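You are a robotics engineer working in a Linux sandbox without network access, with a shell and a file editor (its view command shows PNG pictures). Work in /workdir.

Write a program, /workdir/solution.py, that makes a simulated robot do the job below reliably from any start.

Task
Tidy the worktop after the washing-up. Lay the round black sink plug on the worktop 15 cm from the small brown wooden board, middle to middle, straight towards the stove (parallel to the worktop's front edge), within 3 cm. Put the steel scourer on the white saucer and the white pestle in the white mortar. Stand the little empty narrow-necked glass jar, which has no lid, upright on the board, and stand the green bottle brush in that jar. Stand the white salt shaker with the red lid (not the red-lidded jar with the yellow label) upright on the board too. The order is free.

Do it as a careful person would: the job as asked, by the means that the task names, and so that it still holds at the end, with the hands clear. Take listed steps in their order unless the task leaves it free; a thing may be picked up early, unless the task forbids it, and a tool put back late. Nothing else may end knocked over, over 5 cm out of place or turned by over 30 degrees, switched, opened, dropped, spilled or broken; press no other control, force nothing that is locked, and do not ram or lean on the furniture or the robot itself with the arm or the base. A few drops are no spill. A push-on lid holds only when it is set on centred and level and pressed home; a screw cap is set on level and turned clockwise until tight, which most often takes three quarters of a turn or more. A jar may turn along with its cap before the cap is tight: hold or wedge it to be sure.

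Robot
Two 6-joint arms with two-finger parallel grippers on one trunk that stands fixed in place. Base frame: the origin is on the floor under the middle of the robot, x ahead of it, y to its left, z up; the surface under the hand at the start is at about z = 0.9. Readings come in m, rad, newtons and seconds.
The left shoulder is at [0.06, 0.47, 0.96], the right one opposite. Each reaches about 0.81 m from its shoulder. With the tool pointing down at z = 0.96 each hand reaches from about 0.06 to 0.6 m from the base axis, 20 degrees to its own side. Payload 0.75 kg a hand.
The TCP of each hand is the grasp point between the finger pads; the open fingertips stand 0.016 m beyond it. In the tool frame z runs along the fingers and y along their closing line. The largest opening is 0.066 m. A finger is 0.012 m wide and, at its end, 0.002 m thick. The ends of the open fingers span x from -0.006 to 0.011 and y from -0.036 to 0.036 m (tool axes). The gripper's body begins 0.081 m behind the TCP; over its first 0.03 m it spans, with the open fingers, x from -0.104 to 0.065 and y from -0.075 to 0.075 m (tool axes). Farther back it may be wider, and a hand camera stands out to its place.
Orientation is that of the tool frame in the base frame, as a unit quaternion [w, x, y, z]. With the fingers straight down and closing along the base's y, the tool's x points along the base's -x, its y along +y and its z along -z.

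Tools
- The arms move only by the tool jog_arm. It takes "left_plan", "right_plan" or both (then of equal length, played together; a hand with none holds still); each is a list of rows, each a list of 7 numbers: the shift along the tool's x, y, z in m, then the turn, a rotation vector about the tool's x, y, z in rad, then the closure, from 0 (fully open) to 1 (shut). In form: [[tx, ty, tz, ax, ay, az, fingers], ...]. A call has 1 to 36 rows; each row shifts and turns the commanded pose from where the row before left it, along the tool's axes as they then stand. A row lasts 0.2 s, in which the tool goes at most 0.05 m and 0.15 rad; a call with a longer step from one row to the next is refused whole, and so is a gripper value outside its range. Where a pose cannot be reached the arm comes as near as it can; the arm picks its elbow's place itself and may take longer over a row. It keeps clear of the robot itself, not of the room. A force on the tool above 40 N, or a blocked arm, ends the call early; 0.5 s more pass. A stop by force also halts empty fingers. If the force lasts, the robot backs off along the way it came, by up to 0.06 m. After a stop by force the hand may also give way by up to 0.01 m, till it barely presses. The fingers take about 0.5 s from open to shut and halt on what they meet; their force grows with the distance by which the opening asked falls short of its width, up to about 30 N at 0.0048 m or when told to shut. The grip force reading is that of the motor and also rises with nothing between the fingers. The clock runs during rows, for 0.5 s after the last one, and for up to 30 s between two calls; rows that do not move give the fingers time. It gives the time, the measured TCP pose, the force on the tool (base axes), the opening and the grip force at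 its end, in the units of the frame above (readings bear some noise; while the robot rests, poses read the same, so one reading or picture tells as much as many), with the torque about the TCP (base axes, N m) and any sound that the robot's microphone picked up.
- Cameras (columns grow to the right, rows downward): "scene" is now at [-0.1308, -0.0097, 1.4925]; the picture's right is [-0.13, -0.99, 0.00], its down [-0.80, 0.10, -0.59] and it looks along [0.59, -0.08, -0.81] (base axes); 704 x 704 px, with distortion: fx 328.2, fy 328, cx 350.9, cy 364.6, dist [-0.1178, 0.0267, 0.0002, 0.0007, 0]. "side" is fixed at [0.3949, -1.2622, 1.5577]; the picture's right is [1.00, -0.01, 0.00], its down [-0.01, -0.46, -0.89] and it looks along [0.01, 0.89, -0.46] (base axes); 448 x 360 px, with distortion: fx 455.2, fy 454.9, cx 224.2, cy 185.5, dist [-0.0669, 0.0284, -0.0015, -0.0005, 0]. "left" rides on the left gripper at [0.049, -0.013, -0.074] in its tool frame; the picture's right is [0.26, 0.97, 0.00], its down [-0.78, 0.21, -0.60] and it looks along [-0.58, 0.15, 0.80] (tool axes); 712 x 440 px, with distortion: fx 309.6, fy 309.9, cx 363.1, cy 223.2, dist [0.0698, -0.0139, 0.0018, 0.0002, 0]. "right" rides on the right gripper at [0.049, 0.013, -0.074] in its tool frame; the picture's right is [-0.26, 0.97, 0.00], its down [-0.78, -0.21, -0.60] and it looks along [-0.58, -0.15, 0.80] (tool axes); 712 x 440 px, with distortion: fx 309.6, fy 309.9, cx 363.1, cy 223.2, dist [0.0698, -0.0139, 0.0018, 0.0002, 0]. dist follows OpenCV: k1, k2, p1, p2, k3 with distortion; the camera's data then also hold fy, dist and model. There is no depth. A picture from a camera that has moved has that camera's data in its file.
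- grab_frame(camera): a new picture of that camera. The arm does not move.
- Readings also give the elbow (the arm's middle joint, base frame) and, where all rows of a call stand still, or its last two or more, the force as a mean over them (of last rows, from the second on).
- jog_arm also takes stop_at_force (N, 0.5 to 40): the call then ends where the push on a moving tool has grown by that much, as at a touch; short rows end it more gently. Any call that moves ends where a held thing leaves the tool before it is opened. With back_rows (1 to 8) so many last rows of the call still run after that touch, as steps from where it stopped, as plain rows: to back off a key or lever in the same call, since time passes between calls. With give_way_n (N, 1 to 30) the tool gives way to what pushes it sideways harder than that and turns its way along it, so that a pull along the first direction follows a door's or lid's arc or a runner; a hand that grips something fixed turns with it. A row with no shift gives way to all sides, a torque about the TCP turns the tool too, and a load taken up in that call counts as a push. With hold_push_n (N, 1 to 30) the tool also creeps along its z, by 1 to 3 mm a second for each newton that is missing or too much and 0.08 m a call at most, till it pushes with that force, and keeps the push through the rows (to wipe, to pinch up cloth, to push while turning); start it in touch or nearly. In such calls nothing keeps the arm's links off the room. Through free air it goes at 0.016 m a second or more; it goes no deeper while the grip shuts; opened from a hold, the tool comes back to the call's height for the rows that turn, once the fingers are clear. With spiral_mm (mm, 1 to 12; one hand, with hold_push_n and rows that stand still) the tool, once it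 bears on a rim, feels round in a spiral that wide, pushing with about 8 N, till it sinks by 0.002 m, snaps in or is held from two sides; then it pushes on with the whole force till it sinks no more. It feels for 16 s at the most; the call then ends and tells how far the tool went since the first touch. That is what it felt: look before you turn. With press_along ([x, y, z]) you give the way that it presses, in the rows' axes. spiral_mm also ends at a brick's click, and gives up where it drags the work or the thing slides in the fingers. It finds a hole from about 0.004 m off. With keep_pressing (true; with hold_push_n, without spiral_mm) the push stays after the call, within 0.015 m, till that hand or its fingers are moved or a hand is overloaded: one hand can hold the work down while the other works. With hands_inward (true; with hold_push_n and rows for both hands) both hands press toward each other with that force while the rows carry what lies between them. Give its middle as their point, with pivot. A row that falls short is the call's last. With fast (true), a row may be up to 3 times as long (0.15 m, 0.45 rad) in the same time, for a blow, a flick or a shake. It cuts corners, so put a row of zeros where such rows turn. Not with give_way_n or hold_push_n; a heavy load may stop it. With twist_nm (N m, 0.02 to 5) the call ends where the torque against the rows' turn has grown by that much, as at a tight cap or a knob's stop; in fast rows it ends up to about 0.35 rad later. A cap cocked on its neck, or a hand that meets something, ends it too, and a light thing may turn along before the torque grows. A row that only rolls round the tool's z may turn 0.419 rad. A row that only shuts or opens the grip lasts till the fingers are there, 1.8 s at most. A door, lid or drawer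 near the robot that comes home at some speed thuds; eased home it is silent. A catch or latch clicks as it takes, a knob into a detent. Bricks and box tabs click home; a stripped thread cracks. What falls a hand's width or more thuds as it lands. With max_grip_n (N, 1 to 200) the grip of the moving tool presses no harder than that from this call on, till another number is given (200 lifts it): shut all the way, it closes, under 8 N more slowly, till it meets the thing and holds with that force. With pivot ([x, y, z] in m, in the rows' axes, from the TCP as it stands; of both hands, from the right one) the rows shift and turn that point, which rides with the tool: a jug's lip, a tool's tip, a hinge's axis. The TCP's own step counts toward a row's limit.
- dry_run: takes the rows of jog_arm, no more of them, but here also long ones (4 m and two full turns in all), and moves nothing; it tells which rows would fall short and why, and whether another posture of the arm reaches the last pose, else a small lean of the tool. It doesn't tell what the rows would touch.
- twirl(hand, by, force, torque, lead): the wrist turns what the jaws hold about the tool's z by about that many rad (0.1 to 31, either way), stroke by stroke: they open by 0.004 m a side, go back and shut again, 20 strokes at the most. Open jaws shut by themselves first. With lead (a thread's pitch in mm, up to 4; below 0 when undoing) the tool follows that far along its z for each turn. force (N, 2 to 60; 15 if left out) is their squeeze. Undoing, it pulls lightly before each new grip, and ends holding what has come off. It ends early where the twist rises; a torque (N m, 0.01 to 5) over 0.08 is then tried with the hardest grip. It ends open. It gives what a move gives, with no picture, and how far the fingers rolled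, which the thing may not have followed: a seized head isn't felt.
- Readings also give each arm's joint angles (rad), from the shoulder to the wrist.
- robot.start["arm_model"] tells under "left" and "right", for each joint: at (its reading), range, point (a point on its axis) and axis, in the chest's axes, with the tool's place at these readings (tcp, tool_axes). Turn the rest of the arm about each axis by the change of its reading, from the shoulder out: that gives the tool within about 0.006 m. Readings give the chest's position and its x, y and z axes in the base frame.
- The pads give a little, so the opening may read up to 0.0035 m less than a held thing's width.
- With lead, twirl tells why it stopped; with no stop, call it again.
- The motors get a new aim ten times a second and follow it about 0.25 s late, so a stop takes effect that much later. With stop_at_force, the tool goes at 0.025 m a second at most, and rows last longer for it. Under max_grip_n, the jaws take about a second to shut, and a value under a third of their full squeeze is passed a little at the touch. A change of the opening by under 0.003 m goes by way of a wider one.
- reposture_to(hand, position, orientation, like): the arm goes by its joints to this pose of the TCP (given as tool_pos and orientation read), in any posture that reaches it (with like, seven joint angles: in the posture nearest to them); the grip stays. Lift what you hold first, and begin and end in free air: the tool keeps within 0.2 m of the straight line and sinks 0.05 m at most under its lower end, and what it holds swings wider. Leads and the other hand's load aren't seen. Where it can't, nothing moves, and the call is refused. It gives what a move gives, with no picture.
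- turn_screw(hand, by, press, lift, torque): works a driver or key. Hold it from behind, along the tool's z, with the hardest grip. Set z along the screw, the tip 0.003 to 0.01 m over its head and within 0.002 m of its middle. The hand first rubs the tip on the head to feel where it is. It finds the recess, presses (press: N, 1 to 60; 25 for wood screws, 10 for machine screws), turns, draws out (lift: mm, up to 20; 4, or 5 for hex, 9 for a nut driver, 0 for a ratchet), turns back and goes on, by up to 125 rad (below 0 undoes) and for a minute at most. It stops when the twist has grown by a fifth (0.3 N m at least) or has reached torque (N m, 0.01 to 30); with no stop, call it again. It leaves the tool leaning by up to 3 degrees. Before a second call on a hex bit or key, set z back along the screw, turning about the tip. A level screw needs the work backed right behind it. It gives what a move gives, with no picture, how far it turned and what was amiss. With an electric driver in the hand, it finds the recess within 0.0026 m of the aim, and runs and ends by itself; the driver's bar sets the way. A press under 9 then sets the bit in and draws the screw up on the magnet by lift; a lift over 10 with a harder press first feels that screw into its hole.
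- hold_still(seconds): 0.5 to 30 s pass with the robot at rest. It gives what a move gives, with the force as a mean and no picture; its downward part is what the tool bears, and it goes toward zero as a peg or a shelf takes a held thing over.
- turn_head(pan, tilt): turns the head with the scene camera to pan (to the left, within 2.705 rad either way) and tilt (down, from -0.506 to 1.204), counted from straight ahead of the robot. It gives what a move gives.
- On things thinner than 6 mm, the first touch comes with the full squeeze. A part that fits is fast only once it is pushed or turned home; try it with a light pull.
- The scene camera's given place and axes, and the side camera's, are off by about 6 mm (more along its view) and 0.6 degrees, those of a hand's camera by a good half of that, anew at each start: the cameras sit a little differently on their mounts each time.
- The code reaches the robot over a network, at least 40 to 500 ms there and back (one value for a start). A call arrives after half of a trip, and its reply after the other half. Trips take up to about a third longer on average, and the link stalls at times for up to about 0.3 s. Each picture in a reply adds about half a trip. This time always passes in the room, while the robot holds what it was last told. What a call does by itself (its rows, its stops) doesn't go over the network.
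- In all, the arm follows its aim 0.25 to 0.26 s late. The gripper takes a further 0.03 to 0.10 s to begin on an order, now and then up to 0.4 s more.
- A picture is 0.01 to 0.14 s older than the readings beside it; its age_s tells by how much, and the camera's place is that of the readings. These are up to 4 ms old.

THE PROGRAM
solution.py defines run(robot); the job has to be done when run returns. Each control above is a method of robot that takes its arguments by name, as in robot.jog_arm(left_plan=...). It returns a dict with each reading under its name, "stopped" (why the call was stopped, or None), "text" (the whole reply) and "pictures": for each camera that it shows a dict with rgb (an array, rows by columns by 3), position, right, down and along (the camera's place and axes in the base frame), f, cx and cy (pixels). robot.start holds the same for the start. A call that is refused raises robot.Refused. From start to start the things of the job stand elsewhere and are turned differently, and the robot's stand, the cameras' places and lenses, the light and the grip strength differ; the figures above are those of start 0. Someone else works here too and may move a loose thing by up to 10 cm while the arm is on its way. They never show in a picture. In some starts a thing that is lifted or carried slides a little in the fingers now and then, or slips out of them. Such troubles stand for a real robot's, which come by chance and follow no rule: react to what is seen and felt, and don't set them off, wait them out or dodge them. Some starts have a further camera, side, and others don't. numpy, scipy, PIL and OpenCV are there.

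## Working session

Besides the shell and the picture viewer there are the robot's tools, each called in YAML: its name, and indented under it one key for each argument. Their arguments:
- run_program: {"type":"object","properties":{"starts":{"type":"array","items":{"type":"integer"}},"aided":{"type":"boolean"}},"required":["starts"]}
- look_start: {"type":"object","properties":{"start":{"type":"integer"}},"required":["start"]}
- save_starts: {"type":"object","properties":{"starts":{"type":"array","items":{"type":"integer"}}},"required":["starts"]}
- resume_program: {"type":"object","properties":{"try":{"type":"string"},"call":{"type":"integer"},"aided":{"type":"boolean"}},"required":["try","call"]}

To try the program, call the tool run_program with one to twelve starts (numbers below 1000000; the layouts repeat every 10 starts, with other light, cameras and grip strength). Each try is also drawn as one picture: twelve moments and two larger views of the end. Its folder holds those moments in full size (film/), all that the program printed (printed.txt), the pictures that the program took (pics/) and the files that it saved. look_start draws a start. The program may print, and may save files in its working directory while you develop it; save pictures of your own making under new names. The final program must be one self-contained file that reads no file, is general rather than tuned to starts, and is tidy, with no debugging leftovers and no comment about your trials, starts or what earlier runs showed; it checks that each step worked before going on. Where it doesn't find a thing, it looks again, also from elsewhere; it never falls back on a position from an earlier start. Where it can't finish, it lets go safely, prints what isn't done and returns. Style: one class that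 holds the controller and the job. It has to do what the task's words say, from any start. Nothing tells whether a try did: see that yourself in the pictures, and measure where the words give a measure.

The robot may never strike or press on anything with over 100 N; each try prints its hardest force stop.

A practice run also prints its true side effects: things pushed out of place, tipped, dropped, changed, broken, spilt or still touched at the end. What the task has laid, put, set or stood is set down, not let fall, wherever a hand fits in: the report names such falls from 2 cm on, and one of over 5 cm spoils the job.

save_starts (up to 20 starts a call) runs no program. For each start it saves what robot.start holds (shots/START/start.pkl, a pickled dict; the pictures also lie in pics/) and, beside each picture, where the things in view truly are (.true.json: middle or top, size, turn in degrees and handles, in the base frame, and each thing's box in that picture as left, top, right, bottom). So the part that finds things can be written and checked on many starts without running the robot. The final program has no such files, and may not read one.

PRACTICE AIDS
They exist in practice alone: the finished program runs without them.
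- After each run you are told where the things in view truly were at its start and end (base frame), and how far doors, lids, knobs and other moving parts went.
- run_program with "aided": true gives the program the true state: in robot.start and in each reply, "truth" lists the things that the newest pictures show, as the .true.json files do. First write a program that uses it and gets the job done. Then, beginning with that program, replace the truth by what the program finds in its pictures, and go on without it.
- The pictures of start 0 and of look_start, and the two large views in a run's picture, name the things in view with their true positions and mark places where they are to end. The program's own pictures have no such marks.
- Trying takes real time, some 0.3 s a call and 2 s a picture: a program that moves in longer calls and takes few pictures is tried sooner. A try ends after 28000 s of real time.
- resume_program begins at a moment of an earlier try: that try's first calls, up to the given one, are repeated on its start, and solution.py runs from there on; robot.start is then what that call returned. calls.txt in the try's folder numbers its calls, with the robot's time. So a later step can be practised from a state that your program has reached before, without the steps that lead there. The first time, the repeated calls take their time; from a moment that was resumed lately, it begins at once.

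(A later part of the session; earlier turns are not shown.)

```bash
cd /workdir && cat src/a_head.py src/b_motion.py
```

```text
"""Tidies the worktop after the washing-up with a two-armed robot."""
from collections import Counter
from contextlib import contextmanager, suppress
from types import SimpleNamespace as Record

import cv2
import numpy as np
from scipy.spatial.transform import Rotation


class Tidier:
    """The controller and the job. Lengths are in m, angles in rad, places in the base frame.

    A thing is known by its foot (the middle of its underside) and its axis (from foot to top).
    A pose is a position and a 3 x 3 matrix whose columns are the tool's axes.
    """

    UP = np.array([0.0, 0.0, 1.0])
    WORKTOP = 0.9
    BOARD = np.array([0.17, 0.12, 0.012])
    PLUG_DISTANCE = 0.15
    ORDER = ("scourer", "plug", "pestle", "shaker", "jar", "brush")
    HOSTS = {"scourer": "saucer", "pestle": "mortar", "brush": "jar"}
    PARTNERS = {"jar": "shaker", "shaker": "jar"}
    FLOORS = {"saucer": 0.008, "mortar": 0.012, "jar": 0.005}
    BASES, IN_VESSELS = ("board", "saucer", "mortar"), ("pestle", "brush")
    FAINT = ("shaker", "scourer", "jar", "pestle")
    SWINGS = np.arange(-0.8, 0.81, 0.2)
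    STANDOFF, LIFT, RETREAT = 0.1, 0.03, 0.075
    MOST_FAILURES, MOST_ROUNDS = 7, 50

    # The things in the order of searching: the least score of a true match, and the step of the search.
    SOUGHT = {"board": (0.45, 0.014), "kettle": (0.33, 0.012), "plug": (0.4, 0.006), "shaker": (0.25, 0.006),
              "spice jar": (0.3, 0.006), "saucer": (0.35, 0.008), "mortar": (0.3, 0.008), "brush": (0.3, 0.012),
              "scourer": (0.3, 0.006), "jar": (0.22, 0.005), "pestle": (0.29, 0.005)}

    # Outlines of the round things, as (radius, height) from the foot upwards.
    PROFILES = {
        "plug": [(0.022, 0), (0.025, 0.009), (0.0055, 0.0095), (0.0055, 0.024)],
        "scourer": [(0.012, 0.001), (0.025, 0.006), (0.031, 0.015), (0.025, 0.025), (0.012, 0.031)],
        "pestle": [(0.008, 0), (0.014, 0.005), (0.016, 0.015), (0.012, 0.04), (0.0095, 0.1),
                   (0.011, 0.118), (0.005, 0.125)],
        "jar": [(0.0215, 0), (0.0215, 0.052), (0.013, 0.072), (0.013, 0.092)],
        "shaker": [(0.024, 0.002), (0.024, 0.08), (0.021, 0.092), (0.023, 0.093), (0.023, 0.115)],
        "brush": [(0.0045, 0), (0.0045, 0.16), (0.008, 0.162), (0.008, 0.19)],
        "saucer": [(0.04, 0), (0.075, 0.02)],
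        "mortar": [(0.035, 0), (0.056, 0.028), (0.06, 0.067)],
        "spice jar": [(0.025, 0.002), (0.025, 0.08), (0.021, 0.098), (0.024, 0.099), (0.024, 0.12)],
        "kettle": [(0.078, 0.022), (0.06, 0.235)],
    }

    INNER_RINGS = {"mortar": [(0.053, 0.067)], "saucer": [(0.046, 0.013)], "jar": [(0.0105, 0.092)]}
    CREASES = {"mortar": 0.7, "saucer": 1.0, "jar": 0.5, "shaker": 0.3, "spice jar": 0.3}
    TALL = ("pestle", "jar", "shaker", "brush")

    # Colours of the things: the colour, the factor left when it is missing, the angles round the axis
    # (from the camera's side) at which it is tested, and (radius, height) where it is and is not.
    FRONT, ROUND = (-0.6, 0, 0.6), (0, 1.05, 2.1, 3.15, 4.2, 5.25)
    COLOURS = {
        "plug": [("dark", 0, ROUND, [(0.01, 0.009), (0.019, 0.009)], [(0.04, 0.008)])],
        "scourer": [("speckled", 0, ROUND, [(0.008, 0.025), (0.02, 0.02)], [(0.048, 0.012)])],
        "pestle": [("white", 0, FRONT, [(0.014, 0.025), (0.011, 0.055), (0.01, 0.08), (0.01, 0.11)], [])],
        "jar": [("white", 0, FRONT, [(0.0215, 0.015), (0.0215, 0.045), (0.013, 0.08)], []),
                ("glass", 0.4, FRONT, [(0.0215, 0.01), (0.0215, 0.025), (0.0215, 0.04), (0.019, 0.056)],
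                 [(0.032, 0.005), (0.032, 0.02), (0.032, 0.035)])],
        "shaker": [("red", 0, FRONT, [(0.023, 0.099), (0.023, 0.109), (0, 0.11), (-0.012, 0.11)], []),
                   ("white", 0.1, FRONT, [(0.024, 0.028), (0.024, 0.042), (0.024, 0.056), (0.024, 0.074)], [])],
        "spice jar": [("red", 0.2, FRONT, [(0.024, 0.104), (0.024, 0.114)], []),
                      ("yellow", 0, FRONT, [(0.025, 0.025), (0.025, 0.04), (0.025, 0.055)], [])],
        "brush": [("green", 0, (0,), [(0.002, z) for z in np.linspace(0.004, 0.155, 14)],
                   [(0.001, -0.008), (0.001, 0.172), (0.001, 0.182), (0.014, 0.04), (0.014, 0.12)])],
        "saucer": [("white", 0, ROUND, [(0.03, 0.008), (0.06, 0.016)], [])],
        "mortar": [("white", 0, ROUND, [(0.048, 0.06), (0.057, 0.067)], [])],
        "kettle": [("white", 0, FRONT, [(0.073, 0.06), (0.068, 0.13), (0.062, 0.2)], [])],
        "board": [("brown", 0, (0.6, 2.54, 3.74, 5.68), [(r, 0.012) for r in (0.03, 0.06, 0.09)], [(0.135, 0.006)]),
                  ("brown", 0.2, (-0.3, 0, 0.3, 2.84, 3.14, 3.44), [(0.04, 0.012), (0.07, 0.012)], [(0.106, 0.006)])],
    }

    # How a thing is gripped: the height of the grip above its foot, how far beyond the TCP that point lies,
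    # its width there, the opening on the way in, the least, best and largest tilt, and the score of a sure match.
    GRIPS = {
        "plug": Record(height=0.0205, depth=0.008, width=0.011, opening=0.03, tilts=(0.0, 0.3, 0.7), sure=0.5),
        "scourer": Record(height=0.015, depth=0.005, width=0.054, opening=0.066, tilts=(0.0, 0.3, 1.0), sure=0.6),
        "pestle": Record(height=0.098, depth=-0.004, width=0.019, opening=0.066, tilts=(0.5, 0.8, 1.3), sure=0.45),
        "jar": Record(height=0.045, depth=-0.004, width=0.043, opening=0.066, tilts=(0.5, 0.75, 1.1), sure=0.33),
        "shaker": Record(height=0.064, depth=-0.004, width=0.048, opening=0.066, tilts=(0.6, 0.85, 1.3), sure=0.39),
        "brush": Record(height=0.125, depth=0.011, width=0.009, opening=0.04, tilts=(1.55, 1.65, 1.85), sure=0.3),
    }

    # The arms: links, the upper arm's built-in bend, the shoulder's sag on the move, joint ranges with a margin.
    SHOULDERS = {"left": np.array([0.06, 0.47, 0.96]), "right": np.array([0.06, -0.47, 0.96])}
    UPPER_ARM, FOREARM, HAND, BEND, SAG = 0.3059, 0.3, 0.1997, 0.196, 0.042
    LOWEST = np.array([-2.5, -1.7, 0.53, -1.35, -1.7, -2.85])
    HIGHEST = np.array([2.5, 1.15, 2.95, 1.35, 2.12, 2.85])
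    FULL_OPENING = 0.066

    # Balls (x, y, z, radius) in the tool frame that cover the gripper, and one finger from its pad.
    BODY_BALLS = np.array(
        [(x, y, -0.087, 0.015) for x in (-0.02, 0.02) for y in (-0.062, -0.03, 0, 0.03, 0.062)]
        + [(0.053, -0.008, -0.078, 0.014), (0.053, 0.008, -0.078, 0.014), (-0.055, 0, -0.115, 0.024),
           (-0.083, 0, -0.11, 0.027), (0, 0, -0.115, 0.03), (0, 0, -0.15, 0.033), (0, 0, -0.195, 0.033)])
    FINGER_BALLS = np.array(
        [(0.002, 0.001, 0.011, 0.005), (0.002, 0.004, -0.004, 0.008), (-0.008, 0.008, -0.024, 0.01),
         (0.008, 0.008, -0.024, 0.01), (-0.016, 0.014, -0.046, 0.014), (0.014, 0.014, -0.046, 0.014),
         (0, 0.016, -0.066, 0.018)])

    FINGER_CORNERS = np.array(
        [(x, y, 0.0153) for x in (-0.0015, 0.009) for y in (-0.0005, 0.002)]
        + [(x, y, -0.046) for x in (-0.026, 0.026) for y in (0.002, 0.024)] + [(0.028, y, -0.062) for y in (0, 0.029)])
    FINGERTIP_EDGES = np.array([[(-0.0088, 0.0018, -0.0069), (-0.001, -0.0004, 0.0151)],
                                [(-0.001, -0.0004, 0.0151), (0.0086, -0.0004, 0.0151)],
                                [(0.0086, 0.0018, 0.0151), (0.0142, 0.0074, -0.0069)]])

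    class Setback(Exception):
        """A step did not work out; the job looks again and plans anew."""

    def __init__(self, robot):
        self.robot = robot
        self.reading = robot.start
        self.random = np.random.default_rng(0)
        self.things = {}
        self.along_edge = np.array([0.0, -1.0, 0.0])
        self.front = None
        self.scene_offset = np.zeros(3)
        self.scene = None
        self.background = None
        self.backdrops = {}
        self.busy_with = "view"
        self.headroom = 0.0
        self.prepared = False
        self.failures = Counter()
        self.doubts = []
        self.disturbed = set()
        self.hands = {}
        for side in self.SHOULDERS:
            self.hands[side] = Record(side=side, shoulder=self.SHOULDERS[side], wrist_errors=np.zeros(3),
                                      mount=np.zeros(3), offset=np.zeros(3), closure=0.0, load=None, way_out=None)
            self.hands[side].aim = self.read_pose(self.hands[side])

    # ------------------------------------------------------------------ geometry

    @staticmethod
    def turn(axis, angle):
        """Matrices that turn by the angle (or angles) about the axis."""
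        vectors = np.multiply.outer(angle, np.asarray(axis, float))
        return Rotation.from_rotvec(vectors.reshape(-1, 3)).as_matrix().reshape(vectors.shape + (3,))

    @staticmethod
    def unit(vector):
        return vector / (np.linalg.norm(vector, axis=-1, keepdims=True) + 1e-12)

    def whim(self, count, repeats):
        """Random costs that make a step which is being repeated choose differently."""
        return self.random.random(count) * 0.4 * min(repeats, 3)

    def leeway(self):
        """How much closer to things a step may come after it has failed."""
        return 0.0015 * min(self.failures[self.busy_with], 4)

    def axes(self, heading, tilt, roll=0.0):
        """The tool's axes when it leans from straight down by tilt, towards heading."""
        return self.turn(self.UP, heading) @ self.turn((0, 1, 0), np.pi - tilt) @ self.turn(self.UP, roll)

    @staticmethod
    def bearing(hand, point):
        return np.arctan2(point[..., 1] - hand.shoulder[1], point[..., 0] - hand.shoulder[0])

    def joints(self, hand, position, axes):
        """Joint angles, wrist and elbow for poses; poses out of reach get a straight elbow."""
        wrist = position - self.HAND * axes[..., 2]
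        reach = wrist - hand.shoulder
        pan = self.bearing(hand, wrist)
        a, b = self.UPPER_ARM, self.FOREARM
        bend = np.arccos(np.clip(((reach ** 2).sum(-1) - a * a - b * b) / (2 * a * b), -1, 1))
        lean = (np.arctan2(np.hypot(reach[..., 0], reach[..., 1]), reach[..., 2])
                - np.arctan2(b * np.sin(bend), a + b * np.cos(bend)))
        outward = np.stack([np.cos(pan), np.sin(pan), 0 * pan], -1)
        elbow = hand.shoulder + a * (np.sin(lean)[..., None] * outward + np.cos(lean)[..., None] * self.UP)
        rest = np.swapaxes(self.turn(self.UP, pan) @ self.turn((0, 1, 0), lean + bend), -1, -2) @ axes
        ahead, aside = rest[..., 0, 2], rest[..., 1, 2]
        twist = np.arctan(aside * ahead / (ahead ** 2 + 1e-6))
        pitch = np.arctan2(ahead * np.cos(twist) + aside * np.sin(twist), rest[..., 2, 2])
        across = -np.sin(twist)[..., None] * rest[..., 0, :] + np.cos(twist)[..., None] * rest[..., 1, :]
        roll = np.arctan2(across[..., 0], across[..., 1])
        angles = np.stack([pan, lean - self.BEND, bend + self.BEND, twist, pitch, roll], -1)
        return angles, wrist, elbow

    def twist(self, hand, position, axes, changes):
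        """How the tool turns in the base frame when the wrist's three joints change a little."""
        angles, wrist, elbow = self.joints(hand, position, axes)
        hinge = np.sin(angles[..., 5:]) * axes[..., 0] + np.cos(angles[..., 5:]) * axes[..., 1]
        return Rotation.from_rotvec(changes @ np.stack([self.unit(wrist - elbow), hinge, axes[..., 2]], -2)).as_matrix()

    def cylinders(self, name, thing):
        """Cylinders (foot, axis, radius, height) that cover a thing."""
        if name == "board":
            return [(thing.foot + shift * thing.long_side, self.UP, 0.066, self.BOARD[2])
                    for shift in (-0.032, 0.032)]
        radius, height = np.max(self.PROFILES[name], axis=0)
        if name == "kettle":
            handle = thing.foot + 0.08 * self.along_edge - 0.05 * np.cross(self.UP, self.along_edge)
            return [(thing.foot, self.UP, radius, height + 0.035), (thing.foot, self.UP, 0.095, 0.028),
                    (handle, self.UP, 0.065, height)]
        if name == "jar":
            return [(thing.foot, thing.axis, radius, 0.064), (thing.foot, thing.axis, 0.014, height)]
        if name == "pestle":
            return [(thing.foot, thing.axis, radius, 0.04), (thing.foot, thing.axis, 0.012, height)]
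        if name == "brush" and thing.axis[2] > 0.7:
            return [(thing.foot + 0.1 * self.UP, self.UP, 0.028, height - 0.1)]
        if name == "plug":
            return [(thing.foot, thing.axis, radius, 0.01), (thing.foot, thing.axis, 0.006, height)]
        return [(thing.foot, thing.axis, radius, height)]

    def gap_to_things(self, centres, radii, skip=()):
        """The least gap between balls (last two dimensions) and the known things."""
        gap = np.full(centres.shape[:-2], 1.0)
        for name, thing in self.things.items():
            if name in skip:
                continue
            for foot, axis, radius, height in self.cylinders(name, thing):
                offset = centres - foot
                along = offset @ axis
                beside = np.sqrt(np.maximum(np.einsum("...i,...i", offset, offset) - along ** 2, 0)) - radius
                beyond = np.maximum(along - height, -along)
                inside = np.minimum(np.maximum(beside, beyond), 0)
                distance = np.hypot(np.maximum(beside, 0), np.maximum(beyond, 0)) + inside
                gap = np.minimum(gap, (distance - radii).min(-1))
        return gap

    def load_balls(self, load):
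        """Balls in the tool frame that cover a held thing, without reaching past its ends."""
        radius, height = np.max(self.PROFILES[load.name], axis=0)
        if height > 2 * radius:
            steps = np.linspace(radius, height - radius, min(9, int(height / radius)))
            return np.array([(*(load.foot + step * load.axis), radius) for step in steps])
        first = self.unit(np.cross(load.axis, (0.3, 1, 0.1)))
        ring = self.turn(load.axis, np.arange(6) * np.pi / 3) @ first * (radius - height / 2)
        return np.c_[load.foot + load.axis * height / 2 + ring, np.full(6, height / 2)]

    def hand_balls(self, opening):
        finger = self.FINGER_BALLS + (0, opening / 2, 0, 0)
        return np.vstack([self.BODY_BALLS, finger, finger * (1, -1, 1, 1)])

    def overreach(self, angles):
        """How far the joints are beyond their ranges."""
        return np.maximum(self.LOWEST - angles, angles - self.HIGHEST)

    def assess(self, hand, position, axes, opening, load=None, skip=(), slack=0.0):
        """For poses: the joint angles, and the least gap of arm, hand and load to anything else."""
        angles, wrist, elbow = self.joints(hand, position, axes)
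        balls = self.hand_balls(opening)
        above_worktop = np.ones(len(balls))
        above_worktop[:len(self.BODY_BALLS)] = 0
        if load is not None:
            balls = np.vstack([balls, self.load_balls(load)])
            above_worktop = np.r_[above_worktop, np.zeros(len(balls) - len(above_worktop))]
        centres = position[..., None, :] + balls[:, :3] @ np.swapaxes(axes, -1, -2)
        floor = (centres[..., 2] - balls[:, 3] - self.WORKTOP + 0.03 * above_worktop).min(-1) - self.headroom
        forearm = wrist[..., None, :] + np.linspace(0.15, 0.9, 5)[:, None] * (elbow - wrist)[..., None, :]
        centres = np.concatenate([centres, forearm], -2)
        gap = np.minimum(floor, self.gap_to_things(centres, np.r_[balls[:, 3], np.full(5, 0.045)], skip))
        return angles, np.where((self.overreach(angles) < slack).all(-1), gap, -1.0)

    # ------------------------------------------------------------------ moving

    def call(self, control, **arguments):
        try:
            reply = getattr(self.robot, control)(**arguments)
        except self.robot.Refused as refusal:
            raise self.Setback(f"{control} was refused: {refusal}") from refusal
        if "left_tool_pos" in reply:
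            self.reading = reply
        return reply

    def read_pose(self, hand):
        """The pose of the hand as its motors report it."""
        w, x, y, z = self.reading[hand.side + "_orientation"]
        return np.array(self.reading[hand.side + "_tool_pos"]), Rotation.from_quat([x, y, z, w]).as_matrix()

    def pose(self, hand):
        """The pose of the hand with its measured errors put right."""
        position, axes = self.read_pose(hand)
        return position - hand.offset, self.twist(hand, position, axes, hand.wrist_errors) @ axes

    def width(self, hand):
        return self.reading[hand.side + "_width"]

    def check_arrival(self, hand, reply):
        """Makes sure that the hand has come near its commanded pose."""
        position, axes = self.read_pose(hand)
        if reply["stopped"] or np.linalg.norm(position - hand.aim[0]) > 0.06:
            hand.aim = position, axes
            raise self.Setback(f"the {hand.side} arm did not arrive ({reply['stopped'] or 'it fell short'})")

    def play(self, hand, poses, speed):
        """Leads the commanded pose through the poses, at most speed m a row."""
        position, axes = hand.aim
        rows, aims = [], []
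        for next_position, next_axes in poses:
            shift = next_position - position
            rotation = Rotation.from_matrix(axes.T @ next_axes).as_rotvec()
            count = int(np.ceil(max(np.linalg.norm(shift) / speed, np.linalg.norm(rotation) / 0.14, 1)))
            for _ in range(count):
                rows.append([*map(float, axes.T @ shift / count), *map(float, rotation / count), hand.closure])
                position, axes = position + shift / count, axes @ Rotation.from_rotvec(rotation / count).as_matrix()
                aims.append((position, axes))
        for first in range(0, len(rows), 36):
            reply = self.call("jog_arm", **{hand.side + "_plan": rows[first:first + 36]})
            hand.aim = aims[first:first + 36][-1]
            self.check_arrival(hand, reply)

    def go(self, hand, position, axes, speed=0.012, tolerance=0.0015, tries=3):
        """Goes straight to a pose nearby, and makes up for where the soft joints come to rest."""
        for attempt in range(tries):
            now, now_axes = self.pose(hand)
            miss = position - now
            skew = Rotation.from_matrix(axes @ now_axes.T).as_rotvec()
            if attempt and np.linalg.norm(miss) < tolerance and np.linalg.norm(skew) < 0.02:
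                break
            if attempt:
                miss *= min(1.0, 0.008 / (np.linalg.norm(miss) + 1e-9))
            aim_axes = Rotation.from_rotvec(skew * (0.6 if attempt else 1)).as_matrix() @ hand.aim[1]
            if np.linalg.norm(skew) < 0.012:
                aim_axes = hand.aim[1]
            self.play(hand, [(hand.aim[0] + miss, aim_axes)], speed)

    def shift(self, hand, vector, speed=0.012):
        self.play(hand, [(hand.aim[0] + vector, hand.aim[1])], speed)

    def touch_down(self, hand, direction, least, most):
        """Advances in small steps until the tool no longer follows, then eases the push; tells if it touched.

        Friction holds a resting arm for a while, so a halt counts sooner once the tool has been seen to move
        and has gone the least way at which a touch is expected.
        """
        step, start = 0.003, self.pose(hand)[0]
        gone, halts, moving = 0.0, 0, False
        for _ in range(int(most / step) + 24):
            self.shift(hand, step * direction)
            progress = (self.pose(hand)[0] - start) @ direction - gone
            gone += progress
            halts = halts + 1 if progress < 0.45 * step else 0
            moving = moving or progress > 0.8 * step
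            push = -direction @ self.reading[hand.side + "_force"]
            if halts >= (12 if not moving else 7 if gone < least else 4) or (halts and push > 22):
                self.shift(hand, -step * min(halts, 4) * direction)
                return True
            if gone > most:
                break
        return False

    def set_fingers(self, hand, opening, rows=1):
        """Opens or shuts the fingers; a stop by force halts them and resets the aim, so the order is repeated."""
        closures = np.linspace(hand.closure, 1 - opening / self.FULL_OPENING, rows + 1)[1:].clip(0, 1)
        hand.closure = float(closures[-1])
        for _ in range(3):
            if not self.call("jog_arm", **{hand.side + "_plan": [[0] * 6 + [float(c)] for c in closures]})["stopped"]:
                break
            hand.aim = self.read_pose(hand)

    def blend(self, hand, points, frames, share):
        """Poses along legs from way point to way point; the tool turns along with the arm."""
        own = Rotation.from_matrix((self.turn(self.UP, -self.bearing(hand, points)) @ frames).reshape(-1, 3, 3))
        index = np.arange(len(own)).reshape(points.shape[:-1])
        begin, end = index[..., :-1].ravel(), index[..., 1:].ravel()
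        turns = (own[begin].inv() * own[end]).as_rotvec()[:, None] * share[:, None]
        turned = own[np.repeat(begin, len(share))] * Rotation.from_rotvec(turns.reshape(-1, 3))
        position = points[..., :-1, None, :] + share[:, None] * np.diff(points, axis=-2)[..., None, :]
        position = position.reshape(*points.shape[:-2], -1, 3)
        axes = turned.as_matrix().reshape(position.shape + (3,))
        return position, self.turn(self.UP, self.bearing(hand, position)) @ axes

    def route(self, hand, start, goal, opening, load):
        """A short and clear way between two poses, as way points with their tool axes."""
        ends = np.array([start[0], goal[0]])
        end_axes = np.array([start[1], goal[1]])
        end_angles = self.joints(hand, ends, end_axes)[0]
        slack = np.maximum(self.overreach(end_angles).max(0) + 0.04, 0)
        end_gap = self.assess(hand, ends, end_axes, opening, load, slack=slack)[1]
        least = min(0.008, end_gap.min() - 0.003) - self.leeway()
        heading = self.bearing(hand, ends)
        outward = np.stack([np.cos(heading), np.sin(heading), 0 * heading], -1)
        own = self.turn(self.UP, -heading) @ end_axes
        unswung = self.turn(self.UP, np.arctan2(own[:, 0, 1], own[:, 1, 1])) @ own
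        roll = end_angles[:, 5].mean()
        keep_upright = load is not None and (end_axes @ load.axis)[:, 2].min() > 0.94
        best, best_cost, count, polished = None, np.inf, 120, 0
        for attempt in range(20):
            draw = self.random.random((count, 2, 6))
            draw[0] = (0.45, 0, 0.5, 0, 0, 0)
            if best is not None:
                draw = np.clip(best[2] + self.random.normal(0, 0.1, draw.shape), 0, 1)
            back, rise, aside, early, neutral, tilt = np.moveaxis(draw, -1, 0)
            via = ends + (0.3 * rise ** 1.5)[..., None] * self.UP - (1.7 * (back - 0.45) ** 3)[..., None] * outward
            via += (0.8 * (aside - 0.5) ** 3)[..., None] * np.cross(self.UP, outward)
            via += (0.4 * early ** 2)[..., None] * (ends[::-1] - ends) * (1, 1, 0)
            in_plane = unswung if keep_upright else self.axes(0, np.clip(2.4 * tilt - 0.3, 0, 1.65), roll)
            via_own = np.where((neutral > 0.4)[..., None, None], in_plane, own)
            via_axes = self.turn(self.UP, self.bearing(hand, via)) @ via_own
            points = np.insert(np.tile(ends, (count, 1, 1)), [1, 1], via, axis=1)
            frames = np.insert(np.tile(end_axes, (count, 1, 1, 1)), [1, 1], via_axes, axis=1)
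            position, axes = self.blend(hand, points, frames, np.linspace(0, 1, 14))
            angles, gap = self.assess(hand, position, axes, opening, load, slack=slack)
            steps = np.abs(np.diff(angles, axis=1))
            lengths = np.linalg.norm(np.diff(position, axis=1), axis=-1)
            tight = (np.maximum(0.035 - gap[:, 1:], 0) / 0.01) ** 2
            cost = lengths.sum(1) + 0.06 * steps.sum((1, 2)) + (tight * (3 * lengths + 0.004)).sum(1)
            cost += 30 * (np.maximum(0.9 - angles[:, 1:, 2], 0) * lengths).sum(1)
            cost += (angles[..., 3] ** 2 * (np.abs(angles[..., 4]) < 0.4)).max(1)
            if load is not None:
                cost += 1.5 * (position[..., 2].max(1) - self.WORKTOP)
                cost += 8 * np.maximum(self.front + 0.06 - position[..., 0], 0).max(1)
            cost[(gap[:, 1:].min(1) < least) | (steps.max((1, 2)) > 0.45)] = np.inf
            pick = cost.argmin()
            polished += best is not None
            if cost[pick] < best_cost:
                best, best_cost = (points[pick], frames[pick], draw[pick]), cost[pick]
            if polished >= (2 if load is None else 4):
                break
        if best is None:
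            raise self.Setback(f"there is no clear way for the {hand.side} arm")
        return best[:2]

    def swing(self, hand, position, axes):
        """Goes to a pose nearby joint by joint, which takes the wrist safely through its dead point."""
        x, y, z, w = Rotation.from_matrix(axes).as_quat().tolist()
        like = np.insert(self.joints(hand, position, axes)[0], 2, 0.0).tolist()
        reply = self.call("reposture_to", hand=hand.side, position=position.tolist(), orientation=[w, x, y, z],
                          like=like)
        hand.aim = position, axes
        self.check_arrival(hand, reply)

    def pace(self, hand, path, path_axes):
        """The indices of the poses on a path that are a row apart, with a gentle start and stop."""
        speed, rate = (0.035, 0.13) if hand.load is None else (0.022, 0.1)
        bent = np.abs(np.diff(self.joints(hand, path, path_axes)[0], axis=0)).max(1)
        turned = Rotation.from_matrix(np.swapaxes(path_axes[:-1], 1, 2) @ path_axes[1:]).magnitude()
        effort = np.maximum(np.linalg.norm(np.diff(path, axis=0), axis=1) / speed, np.maximum(bent, turned) / rate)
        clock = np.r_[0, np.cumsum(effort + 1e-6)]
        ticks = np.arange(1, np.ceil(clock[-1]) + 3)
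        progress = np.cumsum(np.minimum(np.minimum(ticks, ticks[::-1]) / 3, 1))
        return np.searchsorted(clock, progress / progress[-1] * clock[-1]).clip(0, len(path) - 1)

    def travel(self, hand, position, axes):
        """Goes round everything known to a pose in free air, aiming higher by as much as the arm sags."""
        points, frames = self.route(hand, self.pose(hand), (position, axes), self.width(hand), hand.load)
        path, path_axes = self.blend(hand, points, frames, np.linspace(0, 1, 60))
        angles = self.joints(hand, path, path_axes)[0]
        raised = self.turn(self.UP, angles[:, 0]) @ self.turn((0, 1, 0), -self.SAG) @ self.turn(self.UP, -angles[:, 0])
        aims = hand.shoulder + hand.offset + np.einsum("nij,nj->ni", raised, path - hand.shoulder)
        aim_axes = raised @ self.twist(hand, path, path_axes, -hand.wrist_errors) @ path_axes
        pitches = np.array([angles[:, 4], angles[:, 4] - hand.wrist_errors[1]])
        sides = np.sign(pitches[1]) * (np.abs(pitches).min(0) > 0.11)
        sides[[0, -1]] = np.sign(pitches[1, [0, -1]])
        clear = np.nonzero(sides)[0]
        for number, leg in enumerate(np.split(clear, np.nonzero(np.diff(sides[clear]))[0] + 1)):
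            leg = np.arange(leg[0], leg[-1] + 1)
            if number:
                self.swing(hand, aims[leg[0]], aim_axes[leg[0]])
            leg = leg[self.pace(hand, path[leg], path_axes[leg])]
            self.play(hand, zip(aims[leg], aim_axes[leg]), 0.049)

    def park(self, hand):
        """Takes the hand up and to its own side, out of the scene camera's view, with the wrist untwisted."""
        position, axes = hand.shoulder + (0.22, 0, 0.25), self.axes(0.0, 0.25)
        if np.linalg.norm(self.pose(hand)[0] - position) > 0.04:
            self.travel(hand, position, axes)
        astray = np.linalg.norm(self.read_pose(hand)[0] - hand.aim[0]) > 0.02
        if astray or abs(self.reading[hand.side + "_joint angles"][4]) > 1.7:
            self.swing(hand, position, axes)
```

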